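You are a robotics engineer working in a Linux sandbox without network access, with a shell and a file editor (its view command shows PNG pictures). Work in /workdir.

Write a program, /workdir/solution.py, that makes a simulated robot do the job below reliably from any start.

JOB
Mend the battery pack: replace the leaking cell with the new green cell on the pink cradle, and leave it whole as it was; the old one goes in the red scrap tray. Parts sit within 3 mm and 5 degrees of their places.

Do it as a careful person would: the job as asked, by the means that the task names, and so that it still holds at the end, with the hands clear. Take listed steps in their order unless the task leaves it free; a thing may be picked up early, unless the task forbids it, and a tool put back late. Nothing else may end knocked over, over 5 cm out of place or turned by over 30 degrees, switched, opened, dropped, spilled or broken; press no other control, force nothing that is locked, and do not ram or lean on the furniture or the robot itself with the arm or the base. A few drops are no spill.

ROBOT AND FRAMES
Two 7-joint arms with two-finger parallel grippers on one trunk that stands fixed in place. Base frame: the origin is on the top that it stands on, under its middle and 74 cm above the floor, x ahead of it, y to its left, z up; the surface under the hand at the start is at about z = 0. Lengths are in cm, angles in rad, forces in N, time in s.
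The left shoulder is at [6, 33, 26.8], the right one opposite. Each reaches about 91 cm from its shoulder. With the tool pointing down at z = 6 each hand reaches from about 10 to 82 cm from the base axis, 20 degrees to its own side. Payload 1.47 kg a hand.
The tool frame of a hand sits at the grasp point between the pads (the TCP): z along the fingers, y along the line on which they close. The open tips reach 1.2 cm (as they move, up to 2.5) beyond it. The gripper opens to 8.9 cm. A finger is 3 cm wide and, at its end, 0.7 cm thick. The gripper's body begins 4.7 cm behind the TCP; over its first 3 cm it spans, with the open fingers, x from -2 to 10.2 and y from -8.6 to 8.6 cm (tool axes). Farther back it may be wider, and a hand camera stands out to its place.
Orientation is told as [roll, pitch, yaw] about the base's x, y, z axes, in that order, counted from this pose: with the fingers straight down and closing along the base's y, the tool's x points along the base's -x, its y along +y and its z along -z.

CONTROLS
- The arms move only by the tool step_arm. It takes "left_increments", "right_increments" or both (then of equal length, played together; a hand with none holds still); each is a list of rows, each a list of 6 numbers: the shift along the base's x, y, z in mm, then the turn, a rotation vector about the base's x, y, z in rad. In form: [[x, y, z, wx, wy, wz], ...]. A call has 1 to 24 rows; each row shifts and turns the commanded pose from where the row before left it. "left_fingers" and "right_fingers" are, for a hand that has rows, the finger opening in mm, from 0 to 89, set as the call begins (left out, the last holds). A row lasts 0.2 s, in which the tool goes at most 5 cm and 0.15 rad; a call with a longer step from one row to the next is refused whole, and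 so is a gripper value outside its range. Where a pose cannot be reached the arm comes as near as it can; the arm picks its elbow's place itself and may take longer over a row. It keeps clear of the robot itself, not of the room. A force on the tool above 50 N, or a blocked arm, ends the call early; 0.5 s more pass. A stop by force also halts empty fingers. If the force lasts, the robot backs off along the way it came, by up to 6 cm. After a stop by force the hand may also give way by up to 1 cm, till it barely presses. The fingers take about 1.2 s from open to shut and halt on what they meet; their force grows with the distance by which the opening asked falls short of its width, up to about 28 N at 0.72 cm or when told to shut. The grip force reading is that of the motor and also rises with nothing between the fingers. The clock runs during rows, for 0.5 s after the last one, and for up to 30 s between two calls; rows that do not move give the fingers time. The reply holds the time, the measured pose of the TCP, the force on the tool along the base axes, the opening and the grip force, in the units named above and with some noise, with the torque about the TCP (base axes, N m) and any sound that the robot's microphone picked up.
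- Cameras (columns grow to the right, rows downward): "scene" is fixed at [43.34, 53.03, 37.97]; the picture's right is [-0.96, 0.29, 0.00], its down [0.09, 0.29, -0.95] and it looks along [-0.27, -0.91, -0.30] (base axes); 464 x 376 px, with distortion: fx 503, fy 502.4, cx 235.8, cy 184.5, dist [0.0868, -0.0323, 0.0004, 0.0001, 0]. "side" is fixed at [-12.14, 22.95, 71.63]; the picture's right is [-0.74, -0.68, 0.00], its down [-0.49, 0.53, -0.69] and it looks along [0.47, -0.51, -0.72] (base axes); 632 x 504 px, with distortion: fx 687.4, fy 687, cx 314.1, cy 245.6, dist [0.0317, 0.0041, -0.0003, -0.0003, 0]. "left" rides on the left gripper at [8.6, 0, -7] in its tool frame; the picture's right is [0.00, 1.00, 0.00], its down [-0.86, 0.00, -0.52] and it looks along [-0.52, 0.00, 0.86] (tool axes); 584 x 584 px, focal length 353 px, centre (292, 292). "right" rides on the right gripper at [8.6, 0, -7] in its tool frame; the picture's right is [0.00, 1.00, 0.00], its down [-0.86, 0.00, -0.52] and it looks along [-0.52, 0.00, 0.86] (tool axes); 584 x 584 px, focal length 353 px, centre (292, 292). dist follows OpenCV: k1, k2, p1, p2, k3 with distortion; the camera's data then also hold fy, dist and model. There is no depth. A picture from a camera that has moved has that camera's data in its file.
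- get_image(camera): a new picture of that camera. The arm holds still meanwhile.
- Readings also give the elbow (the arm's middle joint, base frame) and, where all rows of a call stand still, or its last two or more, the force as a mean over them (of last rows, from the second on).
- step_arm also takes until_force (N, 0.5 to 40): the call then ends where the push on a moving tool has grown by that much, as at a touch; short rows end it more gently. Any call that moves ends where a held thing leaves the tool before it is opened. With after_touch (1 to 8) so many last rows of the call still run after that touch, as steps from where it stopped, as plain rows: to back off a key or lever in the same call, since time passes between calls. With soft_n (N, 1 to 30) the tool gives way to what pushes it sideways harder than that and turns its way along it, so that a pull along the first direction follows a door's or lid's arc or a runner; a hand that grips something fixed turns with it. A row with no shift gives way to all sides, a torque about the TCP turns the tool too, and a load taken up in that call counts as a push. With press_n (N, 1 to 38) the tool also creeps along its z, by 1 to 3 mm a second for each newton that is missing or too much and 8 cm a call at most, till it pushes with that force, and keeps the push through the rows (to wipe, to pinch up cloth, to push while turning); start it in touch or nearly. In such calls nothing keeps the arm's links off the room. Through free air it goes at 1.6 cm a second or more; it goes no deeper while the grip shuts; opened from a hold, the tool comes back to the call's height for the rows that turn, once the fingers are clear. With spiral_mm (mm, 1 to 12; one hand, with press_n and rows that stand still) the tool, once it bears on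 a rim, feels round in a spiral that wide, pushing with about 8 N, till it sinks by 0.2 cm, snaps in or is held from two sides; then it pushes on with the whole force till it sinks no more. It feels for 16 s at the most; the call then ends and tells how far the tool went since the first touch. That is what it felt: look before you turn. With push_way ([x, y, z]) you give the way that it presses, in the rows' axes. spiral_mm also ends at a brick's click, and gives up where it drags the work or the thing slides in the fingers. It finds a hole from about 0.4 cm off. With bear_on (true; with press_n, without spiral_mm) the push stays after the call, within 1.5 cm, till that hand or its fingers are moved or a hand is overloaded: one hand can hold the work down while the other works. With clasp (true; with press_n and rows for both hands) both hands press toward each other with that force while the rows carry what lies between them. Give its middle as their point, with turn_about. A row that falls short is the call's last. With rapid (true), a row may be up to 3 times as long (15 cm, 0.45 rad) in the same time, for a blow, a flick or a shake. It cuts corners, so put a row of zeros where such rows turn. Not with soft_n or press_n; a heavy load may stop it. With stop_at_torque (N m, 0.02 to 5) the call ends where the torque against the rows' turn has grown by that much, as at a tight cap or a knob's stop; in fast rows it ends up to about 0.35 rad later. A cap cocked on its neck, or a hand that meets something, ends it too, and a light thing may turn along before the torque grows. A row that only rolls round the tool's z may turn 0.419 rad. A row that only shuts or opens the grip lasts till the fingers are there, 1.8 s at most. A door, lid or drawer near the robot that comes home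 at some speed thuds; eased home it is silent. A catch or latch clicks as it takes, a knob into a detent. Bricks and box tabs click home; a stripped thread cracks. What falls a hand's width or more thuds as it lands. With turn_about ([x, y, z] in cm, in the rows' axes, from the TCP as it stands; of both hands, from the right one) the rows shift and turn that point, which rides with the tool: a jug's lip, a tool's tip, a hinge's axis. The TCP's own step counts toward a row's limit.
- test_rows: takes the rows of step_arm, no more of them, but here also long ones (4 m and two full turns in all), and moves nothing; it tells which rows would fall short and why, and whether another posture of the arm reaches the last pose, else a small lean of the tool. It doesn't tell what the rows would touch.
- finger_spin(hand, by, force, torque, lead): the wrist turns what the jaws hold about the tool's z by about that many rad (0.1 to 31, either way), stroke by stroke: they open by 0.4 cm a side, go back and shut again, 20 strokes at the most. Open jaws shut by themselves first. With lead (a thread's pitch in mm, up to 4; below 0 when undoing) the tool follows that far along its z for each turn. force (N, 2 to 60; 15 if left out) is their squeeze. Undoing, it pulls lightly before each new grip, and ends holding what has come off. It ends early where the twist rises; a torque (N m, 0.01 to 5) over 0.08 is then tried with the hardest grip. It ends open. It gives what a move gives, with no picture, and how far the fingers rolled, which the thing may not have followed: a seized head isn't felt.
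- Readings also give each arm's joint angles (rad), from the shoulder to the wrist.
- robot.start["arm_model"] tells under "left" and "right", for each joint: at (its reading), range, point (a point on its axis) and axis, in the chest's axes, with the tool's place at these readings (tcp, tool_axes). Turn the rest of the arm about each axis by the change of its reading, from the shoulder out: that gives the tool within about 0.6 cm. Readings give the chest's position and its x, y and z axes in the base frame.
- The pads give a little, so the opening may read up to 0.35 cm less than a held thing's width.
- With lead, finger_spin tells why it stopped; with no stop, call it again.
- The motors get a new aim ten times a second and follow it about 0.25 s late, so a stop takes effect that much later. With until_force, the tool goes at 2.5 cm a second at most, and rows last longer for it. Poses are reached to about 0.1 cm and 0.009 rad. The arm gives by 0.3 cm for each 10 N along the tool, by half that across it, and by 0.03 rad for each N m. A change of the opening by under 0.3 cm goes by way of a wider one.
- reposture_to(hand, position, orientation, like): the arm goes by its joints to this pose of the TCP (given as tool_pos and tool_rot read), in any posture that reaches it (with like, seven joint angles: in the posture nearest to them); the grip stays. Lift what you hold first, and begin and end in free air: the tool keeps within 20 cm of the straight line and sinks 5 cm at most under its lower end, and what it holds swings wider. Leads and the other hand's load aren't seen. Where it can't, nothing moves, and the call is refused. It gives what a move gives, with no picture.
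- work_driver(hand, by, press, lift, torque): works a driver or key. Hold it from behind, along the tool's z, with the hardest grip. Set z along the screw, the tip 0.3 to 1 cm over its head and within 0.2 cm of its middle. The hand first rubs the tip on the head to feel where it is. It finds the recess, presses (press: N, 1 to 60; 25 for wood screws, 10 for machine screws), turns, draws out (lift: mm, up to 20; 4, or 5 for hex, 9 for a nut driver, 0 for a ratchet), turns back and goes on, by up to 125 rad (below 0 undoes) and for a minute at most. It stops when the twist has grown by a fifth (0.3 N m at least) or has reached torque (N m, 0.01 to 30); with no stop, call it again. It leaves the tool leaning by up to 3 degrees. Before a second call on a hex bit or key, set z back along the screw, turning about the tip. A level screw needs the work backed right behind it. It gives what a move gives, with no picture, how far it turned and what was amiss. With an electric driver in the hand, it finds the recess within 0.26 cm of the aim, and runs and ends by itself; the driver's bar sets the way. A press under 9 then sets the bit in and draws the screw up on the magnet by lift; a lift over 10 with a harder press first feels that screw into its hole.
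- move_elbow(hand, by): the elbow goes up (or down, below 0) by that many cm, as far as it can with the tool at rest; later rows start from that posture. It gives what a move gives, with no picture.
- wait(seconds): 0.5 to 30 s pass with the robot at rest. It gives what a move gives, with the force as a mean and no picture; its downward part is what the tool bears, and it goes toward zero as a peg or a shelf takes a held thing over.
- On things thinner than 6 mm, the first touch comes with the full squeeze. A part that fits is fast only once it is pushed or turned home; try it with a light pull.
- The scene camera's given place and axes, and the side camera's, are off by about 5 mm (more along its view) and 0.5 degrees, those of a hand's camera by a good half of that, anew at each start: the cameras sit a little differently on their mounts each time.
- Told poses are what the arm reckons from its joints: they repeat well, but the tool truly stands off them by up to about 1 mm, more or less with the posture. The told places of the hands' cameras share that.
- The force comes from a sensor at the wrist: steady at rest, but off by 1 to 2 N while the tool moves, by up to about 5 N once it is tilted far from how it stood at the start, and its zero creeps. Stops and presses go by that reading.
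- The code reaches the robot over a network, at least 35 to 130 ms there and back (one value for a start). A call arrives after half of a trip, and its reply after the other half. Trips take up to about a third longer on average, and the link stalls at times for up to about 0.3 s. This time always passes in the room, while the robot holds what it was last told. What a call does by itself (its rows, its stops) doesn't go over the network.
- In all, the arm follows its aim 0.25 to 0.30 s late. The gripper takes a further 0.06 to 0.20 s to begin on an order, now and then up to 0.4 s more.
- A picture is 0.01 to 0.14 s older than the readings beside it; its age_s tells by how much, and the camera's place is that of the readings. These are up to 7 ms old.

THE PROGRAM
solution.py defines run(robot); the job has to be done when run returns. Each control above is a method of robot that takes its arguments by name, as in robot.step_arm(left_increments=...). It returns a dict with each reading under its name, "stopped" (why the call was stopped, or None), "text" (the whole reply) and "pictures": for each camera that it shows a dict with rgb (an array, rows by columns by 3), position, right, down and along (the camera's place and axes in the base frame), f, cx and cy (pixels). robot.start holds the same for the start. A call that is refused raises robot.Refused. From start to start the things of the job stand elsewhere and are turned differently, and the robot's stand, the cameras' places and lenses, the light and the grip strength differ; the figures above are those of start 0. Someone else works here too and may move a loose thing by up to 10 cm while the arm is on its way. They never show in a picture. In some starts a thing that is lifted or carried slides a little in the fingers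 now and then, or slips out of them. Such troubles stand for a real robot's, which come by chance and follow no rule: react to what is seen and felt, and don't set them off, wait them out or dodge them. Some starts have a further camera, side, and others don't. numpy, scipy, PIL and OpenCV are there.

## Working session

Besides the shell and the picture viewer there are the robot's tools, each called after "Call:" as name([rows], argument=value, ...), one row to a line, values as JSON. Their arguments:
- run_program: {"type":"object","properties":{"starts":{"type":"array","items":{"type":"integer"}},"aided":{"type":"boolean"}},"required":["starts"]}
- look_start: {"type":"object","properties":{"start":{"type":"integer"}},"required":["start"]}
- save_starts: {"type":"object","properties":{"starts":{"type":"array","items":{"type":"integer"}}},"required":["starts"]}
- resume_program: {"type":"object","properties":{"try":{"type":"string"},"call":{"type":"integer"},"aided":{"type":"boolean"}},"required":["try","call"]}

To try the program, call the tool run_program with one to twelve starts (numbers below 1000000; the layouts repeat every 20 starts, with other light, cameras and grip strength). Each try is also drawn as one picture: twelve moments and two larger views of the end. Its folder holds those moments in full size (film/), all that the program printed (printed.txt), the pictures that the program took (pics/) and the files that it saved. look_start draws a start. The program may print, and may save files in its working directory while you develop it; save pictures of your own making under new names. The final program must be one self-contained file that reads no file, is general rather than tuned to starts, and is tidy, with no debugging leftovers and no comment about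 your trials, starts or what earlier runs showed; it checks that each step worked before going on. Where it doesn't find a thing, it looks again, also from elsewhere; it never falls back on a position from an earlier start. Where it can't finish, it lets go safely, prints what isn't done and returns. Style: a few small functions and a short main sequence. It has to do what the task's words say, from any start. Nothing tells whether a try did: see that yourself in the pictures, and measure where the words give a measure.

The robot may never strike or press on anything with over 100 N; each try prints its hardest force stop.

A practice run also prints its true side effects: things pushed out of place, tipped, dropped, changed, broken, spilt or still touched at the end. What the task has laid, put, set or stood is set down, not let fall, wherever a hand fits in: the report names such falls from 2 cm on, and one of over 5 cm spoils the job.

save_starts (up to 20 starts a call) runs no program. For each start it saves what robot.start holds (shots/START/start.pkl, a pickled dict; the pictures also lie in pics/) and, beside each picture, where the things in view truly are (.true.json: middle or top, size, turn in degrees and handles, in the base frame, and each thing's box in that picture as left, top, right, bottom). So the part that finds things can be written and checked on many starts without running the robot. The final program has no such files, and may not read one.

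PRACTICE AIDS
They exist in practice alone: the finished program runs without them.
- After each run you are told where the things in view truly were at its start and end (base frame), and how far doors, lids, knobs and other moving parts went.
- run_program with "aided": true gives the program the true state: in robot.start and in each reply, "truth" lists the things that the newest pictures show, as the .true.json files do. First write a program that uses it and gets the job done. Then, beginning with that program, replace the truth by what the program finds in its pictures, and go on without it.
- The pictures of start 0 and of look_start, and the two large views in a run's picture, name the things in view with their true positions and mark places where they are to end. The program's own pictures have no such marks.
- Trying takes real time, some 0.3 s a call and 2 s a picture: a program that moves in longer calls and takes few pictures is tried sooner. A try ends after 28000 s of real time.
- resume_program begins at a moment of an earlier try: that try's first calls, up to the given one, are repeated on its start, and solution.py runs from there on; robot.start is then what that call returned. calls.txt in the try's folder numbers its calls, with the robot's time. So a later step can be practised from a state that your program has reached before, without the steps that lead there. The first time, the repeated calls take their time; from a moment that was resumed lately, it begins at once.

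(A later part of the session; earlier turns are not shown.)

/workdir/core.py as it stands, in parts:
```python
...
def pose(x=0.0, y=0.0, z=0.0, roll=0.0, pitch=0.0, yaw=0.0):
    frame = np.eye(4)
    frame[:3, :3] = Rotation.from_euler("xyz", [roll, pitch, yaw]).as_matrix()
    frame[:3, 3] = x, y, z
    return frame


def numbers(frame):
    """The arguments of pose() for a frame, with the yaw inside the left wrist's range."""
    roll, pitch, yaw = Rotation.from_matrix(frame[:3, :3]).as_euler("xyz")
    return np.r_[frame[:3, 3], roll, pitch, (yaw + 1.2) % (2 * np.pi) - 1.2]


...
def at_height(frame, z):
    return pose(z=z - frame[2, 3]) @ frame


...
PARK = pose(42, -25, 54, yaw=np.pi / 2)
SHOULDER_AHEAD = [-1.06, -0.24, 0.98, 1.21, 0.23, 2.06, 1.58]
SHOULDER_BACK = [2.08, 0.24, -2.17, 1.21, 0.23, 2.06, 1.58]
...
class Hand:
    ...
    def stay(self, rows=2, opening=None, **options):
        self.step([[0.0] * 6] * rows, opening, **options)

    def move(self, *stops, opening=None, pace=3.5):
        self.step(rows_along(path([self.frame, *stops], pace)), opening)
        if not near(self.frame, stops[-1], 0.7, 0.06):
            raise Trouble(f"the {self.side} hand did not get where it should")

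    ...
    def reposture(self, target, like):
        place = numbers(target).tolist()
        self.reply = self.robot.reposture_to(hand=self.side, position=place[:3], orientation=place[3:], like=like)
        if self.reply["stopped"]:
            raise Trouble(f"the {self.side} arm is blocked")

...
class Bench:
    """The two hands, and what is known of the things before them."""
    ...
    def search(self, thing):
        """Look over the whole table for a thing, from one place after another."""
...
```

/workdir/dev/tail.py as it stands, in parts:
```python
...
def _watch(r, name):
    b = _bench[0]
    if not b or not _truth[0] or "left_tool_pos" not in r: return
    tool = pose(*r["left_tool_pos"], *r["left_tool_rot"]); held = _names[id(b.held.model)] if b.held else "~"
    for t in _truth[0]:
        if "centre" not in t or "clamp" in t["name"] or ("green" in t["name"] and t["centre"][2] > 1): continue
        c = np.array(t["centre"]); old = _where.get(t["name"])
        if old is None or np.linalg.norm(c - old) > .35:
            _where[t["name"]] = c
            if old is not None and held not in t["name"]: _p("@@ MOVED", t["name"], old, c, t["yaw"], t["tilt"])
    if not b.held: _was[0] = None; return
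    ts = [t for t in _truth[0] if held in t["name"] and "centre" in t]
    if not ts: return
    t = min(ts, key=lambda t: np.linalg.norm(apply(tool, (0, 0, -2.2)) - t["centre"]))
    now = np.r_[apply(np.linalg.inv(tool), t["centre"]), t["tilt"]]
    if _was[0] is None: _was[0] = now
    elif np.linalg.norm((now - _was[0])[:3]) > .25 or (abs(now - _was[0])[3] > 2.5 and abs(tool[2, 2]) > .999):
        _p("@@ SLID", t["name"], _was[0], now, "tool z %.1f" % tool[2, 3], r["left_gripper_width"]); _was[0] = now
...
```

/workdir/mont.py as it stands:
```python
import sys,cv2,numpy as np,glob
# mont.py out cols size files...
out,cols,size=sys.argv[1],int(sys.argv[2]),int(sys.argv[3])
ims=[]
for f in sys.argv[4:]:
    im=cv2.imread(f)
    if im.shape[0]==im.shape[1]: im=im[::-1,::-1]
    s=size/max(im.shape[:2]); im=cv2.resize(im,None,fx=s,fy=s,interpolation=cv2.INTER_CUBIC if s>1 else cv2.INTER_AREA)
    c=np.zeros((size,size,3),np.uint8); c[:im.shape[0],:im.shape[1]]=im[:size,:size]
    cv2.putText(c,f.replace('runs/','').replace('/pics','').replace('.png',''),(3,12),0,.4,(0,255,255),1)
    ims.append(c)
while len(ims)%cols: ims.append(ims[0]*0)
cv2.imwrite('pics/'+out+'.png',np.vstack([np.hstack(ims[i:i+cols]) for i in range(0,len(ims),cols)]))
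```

```bash
cd /workdir && for s in 2 3 4 9; do echo "== $s"; grep -E "!!|##|@@|^.{10}attempt" runs/011_start$s/log.txt | sed -E 's/\([-0-9. |]+\)//' | cut -c1-190 | tail -n +4 | head -32; done
```

```text
== 2
  2     4 @@ MOVED copier memory module [44.3 19.9  2.3] [44.3 15.9  2.3] -90.0 1
  2     4 @@ MOVED knurled thumb nut [27.8 15.2  2.4] [27.8 20.7  2.4] 90.0 0
  2     4 @@ MOVED copier memory module [44.3 15.9  2.3] [44.3 19.9  2.3] -90.0 1
  3     6 @@ MOVED knurled thumb nut [27.8 20.7  2.4] [27.8 15.2  2.4] 90.0 0
  3     6 @@ MOVED copier memory module [44.3 19.9  2.3] [44.3 15.9  2.3] -90.0 1
  3     6 @@ MOVED knurled thumb nut [27.8 15.2  2.4] [27.8 20.7  2.4] 90.0 0
  3     6 @@ MOVED copier memory module [44.3 15.9  2.3] [44.3 19.9  2.3] -90.0 1
  4    11 @@ MOVED knurled thumb nut [27.8 20.7  2.4] [27.8 15.2  2.4] 90.0 0
  4    11 @@ MOVED copier memory module [44.3 19.9  2.3] [44.3 15.9  2.3] -90.0 1
  4    11 @@ MOVED knurled thumb nut [27.8 15.2  2.4] [27.8 20.7  2.4] 90.0 0
  4    11 @@ MOVED copier memory module [44.3 15.9  2.3] [44.3 19.9  2.3] -90.0 1
  4    11 attempt  calibrate
 10    18   @@ MOVED knurled thumb nut [27.8 20.7  2.4] [27.8 15.2  2.4] 90.0 0
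 10    18   @@ MOVED copier memory module [44.3 19.9  2.3] [44.3 15.9  2.3] -90.0 1
 10    18   @@ MOVED knurled thumb nut [27.8 15.2  2.4] [27.8 20.7  2.4] 90.0 0
 10    18   @@ MOVED copier memory module [44.3 15.9  2.3] [44.3 19.9  2.3] -90.0 1
 11    19   @@ MOVED knurled thumb nut [27.8 20.7  2.4] [27.8 15.2  2.4] 90.0 0
 11    19   @@ MOVED copier memory module [44.3 19.9  2.3] [44.3 15.9  2.3] -90.0 1
 11    19   @@ MOVED knurled thumb nut [27.8 15.2  2.4] [27.8 20.7  2.4] 90.0 0
 11    19   @@ MOVED copier memory module [44.3 15.9  2.3] [44.3 19.9  2.3] -90.0 1
 14    20   @@ MOVED knurled thumb nut [27.8 20.7  2.4] [27.8 15.2  2.4] 90.0 0
 14    20   @@ MOVED copier memory module [44.3 19.9  2.3] [44.3 15.9  2.3] -90.0 1
 14    20   @@ MOVED knurled thumb nut [27.8 15.2  2.4] [27.8 20.7  2.4] 90.0 0
 14    20   @@ MOVED copier memory module [44.3 15.9  2.3] [44.3 19.9  2.3] -90.0 1
 15    21   @@ MOVED knurled thumb nut [27.8 20.7  2.4] [27.8 15.2  2.4] 90.0 0
 15    21   @@ MOVED copier memory module [44.3 19.9  2.3] [44.3 15.9  2.3] -90.0 1
 15    21   @@ MOVED knurled thumb nut [27.8 15.2  2.4] [27.8 20.7  2.4] 90.0 0
 15    21   @@ MOVED copier memory module [44.3 15.9  2.3] [44.3 19.9  2.3] -90.0 1
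 18    25   @@ MOVED knurled thumb nut [27.8 20.7  2.4] [27.8 15.2  2.4] 90.0 0
 18    25   @@ MOVED copier memory module [44.3 19.9  2.3] [44.3 15.9  2.3] -90.0 1
 18    25   @@ MOVED knurled thumb nut [27.8 15.2  2.4] [27.8 20.7  2.4] 90.0 0
 18    25   @@ MOVED copier memory module [44.3 15.9  2.3] [44.3 19.9  2.3] -90.0 1
== 3
  3     5 @@ MOVED copier memory module [34.3 14.9  2.3] [34.3 10.9  2.3] -90.0 1
  3     5 @@ MOVED copier memory module [34.3 10.9  2.3] [34.3 14.9  2.3] -90.0 1
  4    10 @@ MOVED copier memory module [34.3 14.9  2.3] [34.3 10.9  2.3] -90.0 1
  4    10 @@ MOVED copier memory module [34.3 10.9  2.3] [34.3 14.9  2.3] -90.0 1
  4    10 attempt  calibrate
  6    13    @@ MOVED copier memory module [34.3 14.9  2.3] [34.3 10.9  2.3] -90.0 1
 10    17   @@ MOVED knurled thumb nut [17.8 10.2  2.4] [17.8 15.7  2.4] 90.0 0
 10    17   @@ MOVED copier memory module [34.3 10.9  2.3] [34.3 14.9  2.3] -90.0 1
 11    18   @@ MOVED knurled thumb nut [17.8 15.7  2.4] [17.8 10.2  2.4] 90.0 0
 11    18   @@ MOVED copier memory module [34.3 14.9  2.3] [34.3 10.9  2.3] -90.0 1
 11    18   @@ MOVED knurled thumb nut [17.8 10.2  2.4] [17.8 15.7  2.4] 90.0 0
 11    18   @@ MOVED copier memory module [34.3 10.9  2.3] [34.3 14.9  2.3] -90.0 1
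 14    20   @@ MOVED knurled thumb nut [17.8 15.7  2.4] [17.8 10.2  2.4] 90.0 0
 14    20   @@ MOVED copier memory module [34.3 14.9  2.3] [34.3 10.9  2.3] -90.0 1
 14    20   @@ MOVED copier memory module [34.3 10.9  2.3] [34.3 14.9  2.3] -90.0 1
 15    20   @@ MOVED copier memory module [34.3 14.9  2.3] [34.3 10.9  2.3] -90.0 1
 15    20   @@ MOVED copier memory module [34.3 10.9  2.3] [34.3 14.9  2.3] -90.0 1
 18    24   @@ MOVED copier memory module [34.3 14.9  2.3] [34.3 10.9  2.3] -90.0 1
 18    24   @@ MOVED knurled thumb nut [17.8 10.2  2.4] [17.8 15.7  2.4] 90.0 0
 18    24   @@ MOVED copier memory module [34.3 10.9  2.3] [34.3 14.9  2.3] -90.0 1
 19    24   @@ MOVED knurled thumb nut [17.8 15.7  2.4] [17.8 10.2  2.4] 90.0 0
 19    24   @@ MOVED copier memory module [34.3 14.9  2.3] [34.3 10.9  2.3] -90.0 1
 19    24   @@ MOVED knurled thumb nut [17.8 10.2  2.4] [17.8 15.7  2.4] 90.0 0
 19    24   @@ MOVED copier memory module [34.3 10.9  2.3] [34.3 14.9  2.3] -90.0 1
 22    28   @@ MOVED knurled thumb nut [17.8 15.7  2.4] [17.8 10.2  2.4] 90.0 0
 22    28   @@ MOVED copier memory module [34.3 14.9  2.3] [34.3 10.9  2.3] -90.0 1
 22    28   @@ MOVED copier memory module [34.3 10.9  2.3] [34.3 14.9  2.3] -90.0 1
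 23    29   @@ MOVED copier memory module [34.3 14.9  2.3] [34.3 10.9  2.3] -90.0 1
 23    29   @@ MOVED copier memory module [34.3 10.9  2.3] [34.3 14.9  2.3] -90.0 1
 24    29 attempt  search new cell
 26    34   @@ MOVED copier memory module [34.3 14.9  2.3] [34.3 10.9  2.3] -90.0 1
 26    34   @@ MOVED copier memory module [34.3 10.9  2.3] [34.3 14.9  2.3] -90.0 1
== 4
  2     3 @@ MOVED copier memory module [44.3 19.9  2.3] [44.3 15.9  2.3] -90.0 1
  2     3 @@ MOVED knurled thumb nut [27.8 15.2  2.4] [27.8 20.7  2.4] 90.0 0
  2     3 @@ MOVED copier memory module [44.3 15.9  2.3] [44.3 19.9  2.3] -90.0 1
  3     5 @@ MOVED knurled thumb nut [27.8 20.7  2.4] [27.8 15.2  2.4] 90.0 0
  3     5 @@ MOVED copier memory module [44.3 19.9  2.3] [44.3 15.9  2.3] -90.0 1
  3     5 @@ MOVED knurled thumb nut [27.8 15.2  2.4] [27.8 20.7  2.4] 90.0 0
  3     5 @@ MOVED copier memory module [44.3 15.9  2.3] [44.3 19.9  2.3] -90.0 1
  4    10 @@ MOVED knurled thumb nut [27.8 20.7  2.4] [27.8 15.2  2.4] 90.0 0
  4    10 @@ MOVED copier memory module [44.3 19.9  2.3] [44.3 15.9  2.3] -90.0 1
  4    10 @@ MOVED knurled thumb nut [27.8 15.2  2.4] [27.8 20.7  2.4] 90.0 0
  4    10 @@ MOVED copier memory module [44.3 15.9  2.3] [44.3 19.9  2.3] -90.0 1
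  4    10 attempt  calibrate
 10    16   @@ MOVED knurled thumb nut [27.8 20.7  2.4] [27.8 15.2  2.4] 90.0 0
 10    16   @@ MOVED copier memory module [44.3 19.9  2.3] [44.3 15.9  2.3] -90.0 1
 10    16   @@ MOVED knurled thumb nut [27.8 15.2  2.4] [27.8 20.7  2.4] 90.0 0
 10    16   @@ MOVED copier memory module [44.3 15.9  2.3] [44.3 19.9  2.3] -90.0 1
 11    17   @@ MOVED knurled thumb nut [27.8 20.7  2.4] [27.8 15.2  2.4] 90.0 0
 11    17   @@ MOVED copier memory module [44.3 19.9  2.3] [44.3 15.9  2.3] -90.0 1
 11    17   @@ MOVED knurled thumb nut [27.8 15.2  2.4] [27.8 20.7  2.4] 90.0 0
 11    17   @@ MOVED copier memory module [44.3 15.9  2.3] [44.3 19.9  2.3] -90.0 1
 14    19   @@ MOVED knurled thumb nut [27.8 20.7  2.4] [27.8 15.2  2.4] 90.0 0
 14    19   @@ MOVED copier memory module [44.3 19.9  2.3] [44.3 15.9  2.3] -90.0 1
 14    19   @@ MOVED knurled thumb nut [27.8 15.2  2.4] [27.8 20.7  2.4] 90.0 0
 14    19   @@ MOVED copier memory module [44.3 15.9  2.3] [44.3 19.9  2.3] -90.0 1
 15    20   @@ MOVED knurled thumb nut [27.8 20.7  2.4] [27.8 15.2  2.4] 90.0 0
 15    20   @@ MOVED copier memory module [44.3 19.9  2.3] [44.3 15.9  2.3] -90.0 1
 15    20   @@ MOVED knurled thumb nut [27.8 15.2  2.4] [27.8 20.7  2.4] 90.0 0
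 15    20   @@ MOVED copier memory module [44.3 15.9  2.3] [44.3 19.9  2.3] -90.0 1
 18    23   @@ MOVED knurled thumb nut [27.8 20.7  2.4] [27.8 15.2  2.4] 90.0 0
 18    23   @@ MOVED copier memory module [44.3 19.9  2.3] [44.3 15.9  2.3] -90.0 1
 18    23   @@ MOVED knurled thumb nut [27.8 15.2  2.4] [27.8 20.7  2.4] 90.0 0
 18    23   @@ MOVED copier memory module [44.3 15.9  2.3] [44.3 19.9  2.3] -90.0 1
== 9
  2     3 @@ MOVED copier memory module [34.3 10.9  2.3] [34.3 14.9  2.3] -90.0 1
  2     3 @@ MOVED knurled thumb nut [17.8 15.7  2.4] [17.8 10.2  2.4] 90.0 0
  2     3 @@ MOVED knurled thumb nut [17.8 10.2  2.4] [17.8 15.7  2.4] 90.0 0
  3     5 @@ MOVED copier memory module [34.3 14.9  2.3] [34.3 10.9  2.3] -90.0 1
  3     5 @@ MOVED copier memory module [34.3 10.9  2.3] [34.3 14.9  2.3] -90.0 1
  3     5 @@ MOVED knurled thumb nut [17.8 15.7  2.4] [17.8 10.2  2.4] 90.0 0
  3     5 @@ MOVED knurled thumb nut [17.8 10.2  2.4] [17.8 15.7  2.4] 90.0 0
  4    10 @@ MOVED copier memory module [34.3 14.9  2.3] [34.3 10.9  2.3] -90.0 1
  4    10 @@ MOVED copier memory module [34.3 10.9  2.3] [34.3 14.9  2.3] -90.0 1
  4    10 @@ MOVED knurled thumb nut [17.8 15.7  2.4] [17.8 10.2  2.4] 90.0 0
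  4    10 @@ MOVED knurled thumb nut [17.8 10.2  2.4] [17.8 15.7  2.4] 90.0 0
  4    10 attempt  calibrate
  6    14    @@ MOVED knurled thumb nut [17.8 15.7  2.4] [17.8 10.2  2.4] 90.0 0
  6    14    @@ MOVED copier memory module [34.3 14.9  2.3] [34.3 10.9  2.3] -90.0 1
 10    21   @@ MOVED knurled thumb nut [17.8 10.2  2.4] [17.8 15.7  2.4] 90.0 0
 10    21   @@ MOVED copier memory module [34.3 10.9  2.3] [34.3 14.9  2.3] -90.0 1
 11    22   @@ MOVED knurled thumb nut [17.8 15.7  2.4] [17.8 10.2  2.4] 90.0 0
 11    22   @@ MOVED knurled thumb nut [17.8 10.2  2.4] [17.8 15.7  2.4] 90.0 0
 11    22   @@ MOVED copier memory module [34.3 14.9  2.3] [34.3 10.9  2.3] -90.0 1
 11    22   @@ MOVED copier memory module [34.3 10.9  2.3] [34.3 14.9  2.3] -90.0 1
 12    23   @@ MOVED knurled thumb nut [17.8 15.7  2.4] [17.8 10.2  2.4] 90.0 0
 12    23   @@ MOVED knurled thumb nut [17.8 10.2  2.4] [17.8 15.7  2.4] 90.0 0
 12    23   @@ MOVED copier memory module [34.3 14.9  2.3] [34.3 10.9  2.3] -90.0 1
 12    23   @@ MOVED copier memory module [34.3 10.9  2.3] [34.3 14.9  2.3] -90.0 1
 15    24   @@ MOVED knurled thumb nut [17.8 15.7  2.4] [17.8 10.2  2.4] 90.0 0
 15    24   @@ MOVED knurled thumb nut [17.8 10.2  2.4] [17.8 15.7  2.4] 90.0 0
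 16    25   @@ MOVED knurled thumb nut [17.8 15.7  2.4] [17.8 10.2  2.4] 90.0 0
 16    25   @@ MOVED knurled thumb nut [17.8 10.2  2.4] [17.8 15.7  2.4] 90.0 0
 19    31   @@ MOVED knurled thumb nut [17.8 15.7  2.4] [17.8 10.2  2.4] 90.0 0
 19    31   @@ MOVED knurled thumb nut [17.8 10.2  2.4] [17.8 15.7  2.4] 90.0 0
 20    33   @@ MOVED knurled thumb nut [17.8 15.7  2.4] [17.8 10.2  2.4] 90.0 0
 20    33   @@ MOVED knurled thumb nut [17.8 10.2  2.4] [17.8 15.7  2.4] 90.0 0
```

```bash
cd /workdir && sed -i 's/if "centre" not in t or "clamp" in t\["name"\] or/if "centre" not in t or any(k in t["name"] for k in ("clamp", "copier", "knurled")) or/' dev/tail.py; sed -i -E '/copier|knurled/d' runs/011_start*/log.txt; for s in 2 3 4 9; do echo "== $s"; grep -E "!!|##|@@" runs/011_start$s/log.txt | tr -s ' ' | cut -c1-170 | head -16; done
```

```text
== 2
 55 69 ## step_arm heard: pop
132 148 !! Trouble('the cell clamp sits badly in the fingers')
412 398 ## step_arm heard: snap
414 402 !! Trouble('the left hand did not get where it should')
451 433 !! Trouble('the shell is nowhere to be seen')
508 485 @@ MOVED battery pack shell [ 28.3 -12.3 1.5] [ 28.3 -12.6 4.7] -90.0 0
510 486 @@ MOVED battery pack shell [ 28.3 -12.6 4.7] [ 28. -12.8 4.7] -88.0 0
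512 487 @@ MOVED battery pack shell [ 28. -12.8 4.7] [ 27.9 -12.7 3.8] -88.0 0
516 492 @@ MOVED battery pack shell [ 27.9 -12.7 3.8] [ 27.9 -12.6 1.5] -88.0 0
517 494 @@ MOVED battery pack shell [ 27.9 -12.6 1.5] [ 28.1 -13. 1.5] -88.0 0
519 498 !! Trouble('the left hand did not get where it should')
== 3
 59 71 ## step_arm heard: pop
119 132 !! Trouble('the cell clamp sits badly in the fingers')
140 155 ## test_rows left hand would fall short: row 10, 11, 12 (row 10: the arm would meet the robot's body; short by 0.3 cm and 0.087 rad; another posture of the arm re
143 159 !! Trouble('the cell clamp sits badly in the fingers')
144 159 ## test_rows left hand would fall short: row 1, 2, 3, 4, 5, 6, 7, 8, 9, 10, 11, 12 (row 1: the arm would meet the robot's body; short by 0.4 cm and 0.105 rad; ano
146 163 @@ SLID white cell clamp [-0.13 0.08 -2.25 0. ] [-0.11 0.11 -2.57 0. ] tool z 6.8 5.08
173 188 @@ MOVED leaking cell [ 16.6 -16. 1.2] [ 16.7 -15.8 3.8] -91.0 12
175 191 @@ MOVED green cell [ 25.2 -27.5 0.9] [ 27.2 -26.5 0.9] 119.0 137
175 191 @@ MOVED leaking cell [ 16.7 -15.8 3.8] [ 17.3 -24. 3.6] 1.0 22
175 191 @@ MOVED battery pack shell [ 18.3 -17.3 1.5] [ 21.2 -22.2 1.5] -85.0 0
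175 191 @@ MOVED red scrap tray [ 19.8 -38.2 1.1] [ 19.9 -38.9 1.1] -2.0 0
177 192 ## step_arm left hand out of reach, approached as far as the arm can: row 1 (row 1: the arm would meet the robot's body; short by 1.6 cm and 0.0 rad)
177 192 @@ MOVED battery pack lid [ 26.5 -12.3 1.3] [ 26.9 -12.2 1.3] -88.0 0
177 192 @@ MOVED leaking cell [ 17.3 -24. 3.6] [ 17.4 -24. 2.5] 1.0 15
177 192 !! Trouble('the left hand did not get where it should')
178 193 @@ MOVED leaking cell [ 17.4 -24. 2.5] [ 17.3 -24. 3.7] -1.0 19
== 4
 56 66 ## step_arm heard: pop
186 193 @@ SLID green cell [-0.09 -0.06 -2.31 0. ] [-0.04 0.05 -2.54 1. ] tool z 4.7 1.75
363 334 ## step_arm heard: snap
365 337 !! Trouble('the left hand did not get where it should')
426 385 !! Trouble('the shell cannot be made out')
486 433 !! Trouble('the shell cannot be made out')
== 9
 61 69 @@ SLID battery pack lid [-0.17 0.04 -1.41 0. ] [-0.14 0.03 -4.75 0. ] tool z 7.0 5.64
 63 70 ## step_arm stopped in row 1 (left hand): the held thing left the tool; the commanded pose is now the measured one
 63 70 !! Trouble('the lid slipped out of the fingers')
```

```bash
cd /workdir && cat > lg.sh <<'E'
#!/bin/bash
# lg.sh run from to : the log between two call numbers
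awk -v a=$2 -v b=$3 '$1+0>=a && $1+0<=b' runs/$1/log.txt | grep -v -E "check_hold|settle" | tr -s ' ' | cut -c1-${4:-150}
E
chmod +x lg.sh; ./lg.sh 011_start3 112 146; echo; ./lg.sh 011_start9 50 63; echo; ./lg.sh 011_start4 360 366
```

```text
112 123 at (18.23 -19.36 5.83|-0.002 0.003 1.571) [-0.2, -0.4, 0.2]
112 123 lower left (18.22 -19.43 4.02|0.000 0.000 1.569) 4
113 126 -> False
113 126 at (18.23 -19.49 3.98|0.007 0.002 1.571) [0.0, -0.3, 0.3]
115 127 fit v21 clamp 0.77 (18.23 -19.44 1.10|0.005 -0.000 1.571) err [ 0.03 -0.04 -0. ] yaw -90.0 tilt 0
115 127 -> True
115 127 in_hand (0.04 -0.00 -2.91|0.000 0.007 0.000) 5.08
115 127 in_hand (0.04 -0.00 -2.91|0.000 0.007 0.000) 5.08
115 127 set_down (13.00 -22.40 0.00|0.000 0.000 3.141)
119 132 fit v22 clamp 0.36 (13.06 -22.31 3.88|0.000 0.002 3.140) err [ 0.05 -0.01 -0.02] yaw 0.0 tilt 0
119 132 !! Trouble('the cell clamp sits badly in the fingers')
119 132 free_hands 
119 132 set_down (18.22 -19.43 1.10|0.000 0.000 1.569) 2.30
122 135 fit v23 clamp 0.65 (18.21 -19.43 3.83|-0.000 0.002 1.567) err [ 0.11 -0.03 0.03] yaw -90.0 tilt 0
122 135 -> True
122 135 in_hand (0.04 -0.00 -2.91|0.000 0.007 0.000) 5.08
123 136 at (18.20 -19.45 6.33|0.000 -0.005 1.567) [-0.3, -0.2, 0.3]
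124 136 fit v24 clamp 0.70 (18.20 -19.40 3.42|-0.000 0.002 1.567) err [ 0.1 -0. 0.02] yaw -90.0 tilt 0
124 136 -> True
124 136 in_hand (0.03 -0.00 -2.91|0.000 0.007 0.000) 5.08
124 136 lower left (18.22 -19.49 3.51|-0.000 -0.007 1.569)
125 140 -> True
125 140 at (18.17 -19.52 4.00|0.000 -0.005 1.567) [0.1, -0.4, 0.3]
125 140 -> -0.01
125 140 release (18.22 -19.43 1.10|0.000 0.000 1.569)
127 142 free_spot cell clamp
127 142 -> (13.00 -22.40 0.00|0.000 0.000 3.141)
127 142 grip cell clamp
127 142 locate cell clamp False
131 145 fit v25 clamp 0.97 (18.17 -19.46 1.10|0.000 0.000 1.567) err [ 0.07 0.04 -0. ] yaw -90.0 tilt 0
135 149 at (18.18 -19.44 5.85|-0.002 0.002 1.572) [-0.2, -0.4, 0.0]
135 149 lower left (18.17 -19.46 4.02|0.000 0.000 1.567) 4
136 152 -> False
136 152 at (18.18 -19.39 4.03|-0.001 -0.003 1.569) [-0.1, -0.4, 0.2]
138 153 fit v26 clamp 0.78 (18.18 -19.48 1.10|-0.001 0.000 1.569) err [0.08 0.02 0. ] yaw -90.0 tilt 0
138 153 -> True
138 153 in_hand (-0.10 0.00 -2.95|0.000 0.003 0.000) 5.08
138 153 in_hand (-0.10 0.00 -2.95|0.000 0.003 0.000) 5.08
138 153 set_down (13.00 -22.40 0.00|0.000 0.000 3.141)
140 155 ## test_rows left hand would fall short: row 10, 11, 12 (row 10: the arm would meet the robot's body; short by 0.3 cm and 0.087 rad; another p
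143 159 fit v27 clamp 0.37 (12.98 -22.47 3.81|0.000 -0.001 3.136) err [0.08 0.03 0.01] yaw 0.0 tilt 0
143 159 !! Trouble('the cell clamp sits badly in the fingers')
143 159 free_hands 
143 159 set_down (18.17 -19.46 1.10|0.000 0.000 1.567) 2.30
144 159 ## test_rows left hand would fall short: row 1, 2, 3, 4, 5, 6, 7, 8, 9, 10, 11, 12 (row 1: the arm would meet the robot's body; short by 0.4 c
146 163 @@ SLID white cell clamp [-0.13 0.08 -2.25 0. ] [-0.11 0.11 -2.57 0. ] tool z 6.8 5.08

 50 57 fit v11 lid 1.00 (18.32 -15.94 1.00|0.000 0.000 4.708) err [0.02 0.06 0.05] yaw -90.0 tilt 0
 55 62 at (18.28 -16.00 5.42|-0.003 0.000 1.574) [-0.4, -0.2, 0.4]
 55 62 lower left (18.32 -15.94 3.60|0.000 0.000 1.567) 4
 56 65 -> False
 56 65 at (18.35 -15.83 3.58|0.005 0.000 1.566) [-0.1, -0.2, 0.3]
 58 66 fit v12 lid 1.00 (18.33 -15.93 1.00|-0.005 -0.000 4.708) err [0.03 0.07 0.05] yaw -90.0 tilt 0
 58 66 -> True
 58 66 in_hand (-0.10 0.00 -2.61|0.000 -0.000 3.142) 5.91
 58 66 in_hand (-0.10 0.00 -2.61|0.000 -0.000 3.142) 5.91
 60 68 joints [1.967, 0.293, -2.126, 1.21, 0.286, 2.073, 1.536]
 60 68 free_hands 
 60 68 set_down (18.32 -15.94 1.00|0.000 0.000 4.708) 2.30
 61 69 @@ SLID battery pack lid [-0.17 0.04 -1.41 0. ] [-0.14 0.03 -4.75 0. ] tool z 7.0 5.64
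 63 70 ## step_arm stopped in row 1 (left hand): the held thing left the tool; the commanded pose is now the measured one
 63 70 !! Trouble('the lid slipped out of the fingers')
 63 70 lution.py", line 700, in g
 63 70 real 91.66568946838379 cpu 3.634978525

360 328 at (28.30 -11.07 5.91|-0.007 0.005 1.571) [-0.5, -0.2, -0.4]
361 328 fit v75 lid 1.00 (28.32 -10.98 3.29|-0.007 0.003 1.571) err [0.01 0.02 0.04] yaw -90.0 tilt 0
361 328 -> True
361 328 in_hand (0.10 0.00 -2.62|0.000 -0.002 0.000) 5.93
361 328 lower left (28.33 -11.01 3.12|0.000 0.002 1.564)
362 331 -> True
362 331 at (28.30 -11.06 3.72|-0.000 0.002 1.564) [-0.2, -0.5, 0.5]
362 331 -> 0.10
363 334 ## step_arm heard: snap
363 334 release (28.33 -11.02 1.00|0.000 0.000 1.564)
365 337 !! Trouble('the left hand did not get where it should')
365 337 free_hands 
366 338 locate shell
```

```bash
cd /workdir && python3 mont.py a 3 440 runs/011_start3/film/{07,08,09,10,11}_*.png runs/011_start9/film/11_*.png
```

```text
(no output)
```

View /workdir/pics/a.png

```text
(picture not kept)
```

```bash
cd /workdir && ./lg.sh 011_start3 146 177 130 | grep -v -E "^[0-9]+ [0-9]+ -> (True|False)"; ./lg.sh 011_start9 41 50 200; sed -n '364,366p' runs/011_start4/calls.txt
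```

```text
146 163 @@ SLID white cell clamp [-0.13 0.08 -2.25 0. ] [-0.11 0.11 -2.57 0. ] tool z 6.8 5.08
147 163 fit v28 clamp 0.44 (18.21 -19.69 3.82|-0.000 -0.002 1.573) err [ 0.11 -0.3 0.32] yaw -90.0 tilt 0
147 163 in_hand (-0.41 0.00 -2.95|0.000 0.003 0.000) 5.08
151 166 at (18.20 -19.02 6.35|0.002 0.005 1.574) [-0.2, -0.1, 0.2]
152 166 fit v29 clamp 0.40 (18.20 -19.44 3.40|0.002 0.008 1.574) err [ 0.1 -0.33 0.3 ] yaw -90.0 tilt 0
152 166 in_hand (-0.40 0.00 -2.95|0.000 0.003 0.000) 5.08
152 166 lower left (18.17 -19.06 3.55|0.000 -0.003 1.567)
153 168 at (18.21 -19.06 6.35|0.002 0.005 1.572) [-0.3, -0.3, 0.3]
153 168 -> 2.30
153 168 release (18.17 -19.46 1.10|0.000 0.000 1.567)
155 170 free_spot cell clamp
155 170 -> (13.00 -22.40 0.00|0.000 0.000 3.141)
155 170 grip cell clamp
155 170 locate cell clamp False
159 173 fit v30 clamp 0.15 (18.02 -19.28 1.10|0.000 0.000 1.894) err [-0.08 -0.68 -1.2 ] yaw -90.0 tilt 74
159 173 search cell clamp
163 176 fit v31 clamp 0.84 (18.14 -12.08 0.00|0.000 0.000 1.581) err [ 0.04 0.52 -1.1 ] yaw -90.0 tilt 0
167 180 fit v32 clamp 0.66 (18.40 -11.68 0.00|0.000 0.000 1.575) err [ 0.3 0.92 -1.1 ] yaw -90.0 tilt 0
169 182 at (18.40 -11.73 4.72|0.000 -0.005 1.578) [0.2, -0.2, 0.3]
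169 182 lower left (18.40 -11.68 2.92|0.000 0.000 1.575) 4
170 185 at (18.43 -11.72 3.01|0.001 0.003 1.569) [-0.1, -0.5, 2.1]
172 186 fit v33 clamp 0.43 (18.41 -11.41 -0.00|0.002 0.000 1.569) err [ 0.12 1.19 -1.1 ] yaw -90.0 tilt 0
172 186 in_hand (0.43 0.00 -3.24|-0.000 -0.007 0.000) 5.08
172 186 in_hand (0.43 0.00 -3.24|-0.000 -0.007 0.000) 5.08
172 186 set_down (13.00 -22.40 0.00|0.000 0.000 3.141)
173 188 @@ MOVED leaking cell [ 16.6 -16. 1.2] [ 16.7 -15.8 3.8] -91.0 12
175 191 @@ MOVED green cell [ 25.2 -27.5 0.9] [ 27.2 -26.5 0.9] 119.0 137
175 191 @@ MOVED leaking cell [ 16.7 -15.8 3.8] [ 17.3 -24. 3.6] 1.0 22
175 191 @@ MOVED battery pack shell [ 18.3 -17.3 1.5] [ 21.2 -22.2 1.5] -85.0 0
175 191 @@ MOVED red scrap tray [ 19.8 -38.2 1.1] [ 19.9 -38.9 1.1] -2.0 0
176 191 fit v34 clamp 0.43 (13.16 -22.50 3.62|0.002 -0.005 3.145) err [-0.93 0. -1.08] yaw 0.0 tilt 0
176 191 in_hand (0.19 0.00 -3.24|-0.000 -0.007 0.000) 5.08
177 192 ## step_arm left hand out of reach, approached as far as the arm can: row 1 (row 1: the arm would meet the robot's body; s
177 192 @@ MOVED battery pack lid [ 26.5 -12.3 1.3] [ 26.9 -12.2 1.3] -88.0 0
177 192 @@ MOVED leaking cell [ 17.3 -24. 3.6] [ 17.4 -24. 2.5] 1.0 15
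177 192 !! Trouble('the left hand did not get where it should')
177 192 free_hands 
177 192 set_down (18.40 -11.68 0.00|0.000 0.000 1.575) 2.30
 46 54 attempt open_pack
 46 54 free_spot lid (0.00 0.00 0.00|0.000 0.000 3.142)
 46 54 -> (26.80 -20.20 0.00|0.000 0.000 4.709)
 46 54 grip lid True
 46 54 locate lid True
 50 57 fit v11 lid 1.00 (18.32 -15.94 1.00|0.000 0.000 4.708) err [0.02 0.06 0.05] yaw -90.0 tilt 0
364 335.6 s step_arm
365 337.0 s step_arm
366 337.8 s step_arm
```

```bash
cd /workdir && cat > dev/stats.py <<'E'
import sys,re,glob,collections,numpy as np
np.set_printoptions(precision=2,suppress=True,linewidth=200)
S=collections.defaultdict(list); D=collections.defaultdict(list); H=collections.defaultdict(list)
for f in sorted(sum((glob.glob(f'/workdir/runs/{a}/log.txt') for a in sys.argv[1:]),[])):
    ctx=None; ref=None; name=None; step=None
    for l in open(f):
        w=l.split()[2:]
        if not w: continue
        if w[0] in('locate','search','check_hold','calibrate','in_place','measure'): ctx=w[0]
        if w[0]=='grip': ref=None
        if w[0]=='attempt': step=' '.join(w[1:4]).split('(')[0]
        m=re.search(r'fit v\d+ ([a-z ]+) ([0-9.]+) \(\S+ \S+ (\S+)\|.*\)( err \[(.*)\])?',l)
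        if m:
            name=m[1]; z='' if ctx=='check_hold' else '%.1f'%abs(float(m[3]))
            S[ctx,name,z].append([float(m[2])]+([float(x) for x in m[5].split()] if m[5] else [0,0,0]))
        if w[0]=='in_hand':
            x=float(w[1][1:])
            if ref is None: ref=x
            else: D[name].append(x-ref)
        if w[0]=='->' and re.fullmatch(r'-?\d\.\d\d',w[1]): H[step].append(float(w[1]))
for k,v in sorted(S.items()):
    v=np.array(v); print(*k,len(v),'share',np.sort(v[:,0])[:3],np.median(v[:,0]).round(2),'err',np.median(v[:,1:],0),'sd',v[:,1:3].std(0))
for k,v in D.items(): print('dx',k,np.sort(v)[[0,1,2,-3,-2,-1]] if len(v)>3 else v)
for k,v in H.items(): print('high',k,np.sort(v) if len(v)<12 else np.sort(v)[[0,1,len(v)//2,-6,-5,-4,-3,-2,-1]])
E
python3 dev/stats.py 011_start2 011_start4; grep -E "fit v1 " runs/011_start*/log.txt | tr -s ' ' | grep shell | cut -c1-110
```

```text
check_hold board  12 share [0.71 0.74 0.75] 0.81 err [0.01 0.04 0.01] sd [0.03 0.03]
check_hold clamp  40 share [0.4  0.46 0.48] 0.69 err [ 0.03  0.07 -0.01] sd [0.04 0.05]
check_hold green cell  9 share [0.58 0.59 0.62] 0.64 err [ 0.03 -0.04  0.12] sd [0.03 0.09]
check_hold leaking  6 share [0.46 0.5  0.5 ] 0.5 err [0.   0.07 0.01] sd [0.05 0.06]
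check_hold lid  23 share [0.84 0.85 0.86] 1.0 err [0.01 0.02 0.03] sd [0.03 0.04]
locate board 0.0 2 share [0.81 0.82] 0.82 err [-0.01  0.04  0.  ] sd [0.01 0.02]
locate board 2.5 4 share [0.91 0.96 0.96] 0.96 err [0.01 0.06 0.  ] sd [0.03 0.01]
locate clamp 0.0 4 share [0.89 0.89 0.92] 0.9 err [-0.01  0.07  0.  ] sd [0.03 0.04]
locate clamp 1.1 9 share [0.91 0.91 0.92] 0.96 err [0.01 0.   0.  ] sd [0.02 0.03]
locate green cell 0.9 2 share [0.93 0.95] 0.94 err [0.06 0.04 0.  ] sd [0.06 0.01]
locate green cell 1.2 2 share [0.95 0.96] 0.96 err [-0.04  0.03  0.  ] sd [0.01 0.02]
locate leaking 1.2 2 share [0.81 0.87] 0.84 err [0.01 0.06 0.  ] sd [0.01 0.02]
locate lid 0.0 2 share [1. 1.] 1.0 err [ 0.04 -0.02 -0.05] sd [0.01 0.01]
locate lid 1.0 3 share [1. 1. 1.] 1.0 err [-0.01  0.01  0.05] sd [0.03 0.  ]
locate shell 0.0 23 share [0.35 0.38 0.44] 0.61 err [ 0.01 -0.03  0.  ] sd [0.15 0.03]
search green cell 0.9 2 share [0.95 1.  ] 0.98 err [ 0.11 -0.    0.  ] sd [0.1  0.06]
search lid 1.0 2 share [1. 1.] 1.0 err [-0.01 -0.12  0.05] sd [0.14 0.19]
search red scrap 0.0 2 share [0.92 0.93] 0.92 err [ 0.01 -0.06  0.  ] sd [0.06 0.03]
search shell 0.0 48 share [0.32 0.34 0.34] 0.52 err [ 0.14 -0.1   0.  ] sd [0.18 0.08]
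dx lid [0. 0. 0. 0. 0. 0.]
dx board [-0.01 -0.01 -0.01  0.    0.01  0.02]
dx clamp [-0.01 -0.01 -0.01  0.    0.    0.  ]
dx leaking [-0.02  0.    0.    0.    0.02  0.03]
dx green cell [-0.12 -0.12 -0.12  0.    0.01  0.02]
high open_pack [0.04 0.06]
high lay_aside guard board [-0.01 -0.  ]
high lay_aside cell clamp [0.05 0.05 0.05 0.06 0.06]
high scrap  [-0.01  0.07]
high install new cell [0.08 0.17 0.79]
high install cell clamp [-0.06 -0.05 -0.04 -0.02  1.75  1.79  1.93  1.95  1.96  1.97]
high install guard board [-0.02  0.02]
high install lid  [0.01 0.08 0.1  0.69 0.77 0.78 0.79]
runs/011_start1/log.txt: 8 15 fit v1 shell 0.53 (17.97 -15.62 0.00|0.000 0.000 1.573) err [-0.33 0.38 0. ] yaw
runs/011_start14/log.txt: 8 14 fit v1 shell 0.36 (18.02 -15.60 0.00|0.000 0.000 1.604) err [-0.24 0.4 -0. ] ya
runs/011_start2/log.txt: 8 15 fit v1 shell 0.46 (28.68 -11.42 0.00|0.000 0.000 1.549) err [ 0.35 -0.42 -0. ] y
runs/011_start3/log.txt: 8 14 fit v1 shell 0.46 (18.41 -15.89 0.00|0.000 0.000 1.571) err [ 0.11 0.11 -0. ] ya
runs/011_start4/log.txt: 8 14 fit v1 shell 0.51 (28.29 -10.85 0.00|0.000 0.000 1.568) err [-0.02 0.15 -0. ] ya
runs/011_start9/log.txt: 8 14 fit v1 shell 0.37 (17.92 -14.61 0.00|0.000 0.000 4.711) err [-0.38 3.99 -0. ] ya
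```

```bash
cd /workdir && cat > dev/ins.py <<'E'
import sys,re,glob,numpy as np
np.set_printoptions(precision=2,suppress=True,linewidth=200)
num=lambda s:np.array([float(x) for x in re.findall(r'-?\d+\.\d*',s)])
for f in sorted(sum((glob.glob(f'/workdir/runs/{a}/log.txt') for a in sys.argv[1:]),[])):
    step=''; se=pe=np.zeros(3)
    for l in open(f):
        w=l.split()[2:]
        if not w: continue
        if w[0]=='attempt': step=' '.join(w[1:4]).split('(')[0]
        if w[0]=='fit' and 'err' in l:
            e=num(l[l.index('err'):l.index(']')])
            if w[2]=='shell': se=e
            else: pe=e
        if w[0]=='lower': tg=num(l[l.index('('):l.index(')')])
        if w[0]=='at': at=num(l[l.index('('):l.index(')')])
        if w[0]=='set_down': goal=num(l[l.index('('):l.index(')')])
        if w[0]=='->' and re.fullmatch(r'-?\d\.\d\d',w[1]) and 'install' in step: print(f.split('/')[-2][4:],l.split()[0],step[8:],'goal',goal[[0,1,5]],'shell err',se[:2],'part err',pe[:2],'ctl',(at-tg)[[0,1,5]],'high',w[1])
E
python3 dev/ins.py 011_start2 011_start4
```

```text
start2 219 new cell goal [ 26.49 -11.01   4.72] shell err [0.01 0.  ] part err [-0.01  0.08] ctl [ 0.01  0.01 -0.  ] high 0.08
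start2 245 cell clamp goal [ 28.24 -14.49   1.58] shell err [ 0.03 -0.04] part err [0.04 0.12] ctl [ 0.07  0.04 -0.  ] high 1.75
start2 259 cell clamp goal [ 28.24 -14.67   1.58] shell err [ 0.02 -0.02] part err [0.01 0.17] ctl [-0.06  0.02  0.  ] high 1.93
start2 273 cell clamp goal [ 28.23 -14.46   1.58] shell err [ 0.02 -0.01] part err [-0.01  0.09] ctl [0.05 0.   0.01] high -0.06
start2 301 cell clamp goal [28.2  -7.68  1.58] shell err [ 0.04 -0.03] part err [-0.03  0.13] ctl [0.02 0.03 0.  ] high 1.79
start2 315 cell clamp goal [28.19 -7.81  1.58] shell err [ 0.03 -0.06] part err [0.03 0.11] ctl [-0.01 -0.06 -0.01] high 1.95
start2 329 cell clamp goal [28.2  -7.58  1.58] shell err [ 0.04 -0.03] part err [-0.04  0.14] ctl [ 0.04 -0.06 -0.  ] high -0.05
start2 360 guard board goal [ 28.2  -11.16   1.58] shell err [ 0.01 -0.06] part err [-0.03  0.05] ctl [-0.02 -0.03 -0.01] high -0.02
start2 392 lid  goal [ 28.21 -11.16   1.58] shell err [0.02 0.04] part err [0.02 0.11] ctl [ 0.   -0.08 -0.  ] high 0.69
start2 402 lid  goal [ 28.21 -11.26   1.58] shell err [0.02 0.04] part err [0.03 0.05] ctl [ 0.  -0.1  0. ] high 0.79
start2 411 lid  goal [ 28.21 -11.06   1.58] shell err [0.02 0.04] part err [-0.06  0.05] ctl [ 0.01 -0.04  0.  ] high 0.08
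start2 516 lid  goal [ 27.91 -11.36   1.61] shell err [-0.34 -0.06] part err [0.01 0.07] ctl [-0.01  0.06 -0.  ] high 0.01
start4 194 new cell goal [ 26.62 -10.96   4.71] shell err [0.02 0.03] part err [ 0.04 -0.11] ctl [-0.07  0.   -0.  ] high 0.79
start4 208 new cell goal [ 26.62 -11.05   4.71] shell err [ 0.01 -0.06] part err [ 0.03 -0.13] ctl [-0.02  0.02  0.01] high 0.17
start4 233 cell clamp goal [ 28.3  -14.41   1.56] shell err [ 0.01 -0.06] part err [0.03 0.07] ctl [ 0.07 -0.1   0.  ] high 1.96
start4 246 cell clamp goal [ 28.29 -14.48   1.56] shell err [ 0.01 -0.03] part err [0.07 0.11] ctl [ 0.01 -0.05  0.  ] high 1.97
start4 259 cell clamp goal [ 28.29 -14.28   1.56] shell err [ 0.   -0.03] part err [0.07 0.11] ctl [ 0.03 -0.08  0.  ] high -0.02
start4 287 cell clamp goal [28.34 -7.5   1.56] shell err [ 0.   -0.05] part err [0.04 0.12] ctl [-0.02 -0.01  0.  ] high -0.04
start4 315 guard board goal [ 28.32 -10.98   1.56] shell err [0.01 0.02] part err [0.01 0.02] ctl [ 0.06 -0.05  0.  ] high 0.02
start4 342 lid  goal [ 28.33 -11.02   1.56] shell err [ 0.02 -0.02] part err [0.03 0.02] ctl [ 0.02 -0.07  0.  ] high 0.78
start4 352 lid  goal [ 28.33 -11.12   1.56] shell err [ 0.02 -0.02] part err [-0.02  0.06] ctl [-0.01  0.    0.  ] high 0.77
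start4 362 lid  goal [ 28.33 -10.92   1.56] shell err [ 0.02 -0.02] part err [0.01 0.02] ctl [-0.03 -0.05  0.  ] high 0.10
```

```bash
cd /workdir && cat core.py > solution.py && cat >> solution.py <<'E'

def run(robot):
    np.set_printoptions(precision=0,suppress=True,linewidth=250)
    f=open('log.txt','w')
    bench = Bench(robot); h=bench.hand
    bench.hand.move(at_height(bench.hand.frame, 33), pose(32, -2, 33))
    bench.helper.move(pose(34, -29, 38), opening=0)
    for posture in (SHOULDER_AHEAD, SHOULDER_BACK):
        bench.helper.reposture(PARK, posture)
    def e(T): d=numbers(h.frame)-numbers(T); return '(%d %d %d|%d %d %d)'%tuple(np.round(np.r_[d[:3]*100,d[3:]*1000]))
    for k,(x,y) in enumerate(((28,-11),(28,-14.4),(18,-16),(18,-19))):
        T=pose(x,y,12,yaw=np.pi/2); h.move(pose(5*(-1)**k,-4)@T); h.move(T); o=[e(T)]
        for i in range(3): h.stay(2); o.append(e(T))
        print('stay',*o,file=f); o=[]
        for i in range(7): T=pose(z=-.3)@T; h.step([[0,0,-3,0,0,0]]); o.append(e(T))
        print('open',*o,file=f); o=[]
        for i in range(7): T=pose(z=-.3)@T; h.move(T); o.append(e(T))
        print('feed',*o,file=f); o=[]
        T=pose(z=4)@T; h.move(T)
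        for i in range(4): T=pose(z=-1)@T; h.step([[0,0,-2,0,0,0]]*5,until_force=3); o.append(e(T))
        print('long',*o,file=f); o=[]
E
```

```text
(no output)
```

Call:
run_program(starts=[4], aided=true)

```text
start 4: the program crashed; ended at 84 s after 77 calls; force stops 0; side effects: none; picture: runs/012_start4/film.png
truly, at the start (base frame, cm): green cell middle [36.5, -10.4, 0.9], turned 134.0 degrees; battery pack lid middle [28.3, -11.0, 2.2], turned -90.0 degrees; scrap top [29.8, -33.2, 0.4], turned 0.0 degrees; battery leaflet middle [53.9, -17.2, 13.3], turned -87.0 degrees; red scrap tray middle [29.8, -33.2, 1.1], turned 0.0 degrees; battery pack shell middle [28.3, -12.3, 1.5], turned -90.0 degrees; pink cradle middle [28.3, 6.2, 0.5], turned 0.0 degrees; copier memory module middle [44.3, 15.9, 2.3], turned -90.0 degrees; black power module middle [34.8, 17.4, 2.7], turned -90.0 degrees; knurled thumb nut middle [27.8, 15.2, 2.4], turned 90.0 degrees; copier memory module middle [44.3, 19.9, 2.3], turned -90.0 degrees; parts rack middle [37.3, 20.4, 0.9], turned -90.0 degrees; knurled thumb nut middle [27.8, 20.7, 2.4], turned 90.0 degrees; gold heat sink middle [34.8, 24.4, 2.8], turned -90.0 degrees; square case fan middle [44.3, 24.9, 3.4], turned -90.0 degrees
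truly, at the end (base frame, cm): green cell middle [36.5, -10.4, 0.9], turned 134.0 degrees; battery pack lid middle [28.3, -11.0, 2.2], turned -90.0 degrees; scrap top [29.8, -33.2, 0.4], turned 0.0 degrees; battery pack shell middle [28.3, -12.3, 1.5], turned -90.0 degrees; red scrap tray middle [29.8, -33.2, 1.1], turned 0.0 degrees; pink cradle middle [28.3, 6.2, 0.5], turned 0.0 degrees; battery leaflet middle [53.9, -17.2, 13.3], turned -87.0 degrees; knurled thumb nut middle [27.8, 15.2, 2.4], turned 90.0 degrees
Traceback (most recent call last):
  File "solution.py", line 692, in run
    T=pose(x,y,12,yaw=np.pi/2); h.move(pose(5*(-1)**k,-4)@T); h.move(T); o=[e(T)]
                                ~~~~~~^^^^^^^^^^^^^^^^^^^^^^
  File "solution.py", line 324, in move
    raise Trouble(f"the {self.side} hand did not get where it should")
<run_path>.Trouble: the left hand did not get where it should
```

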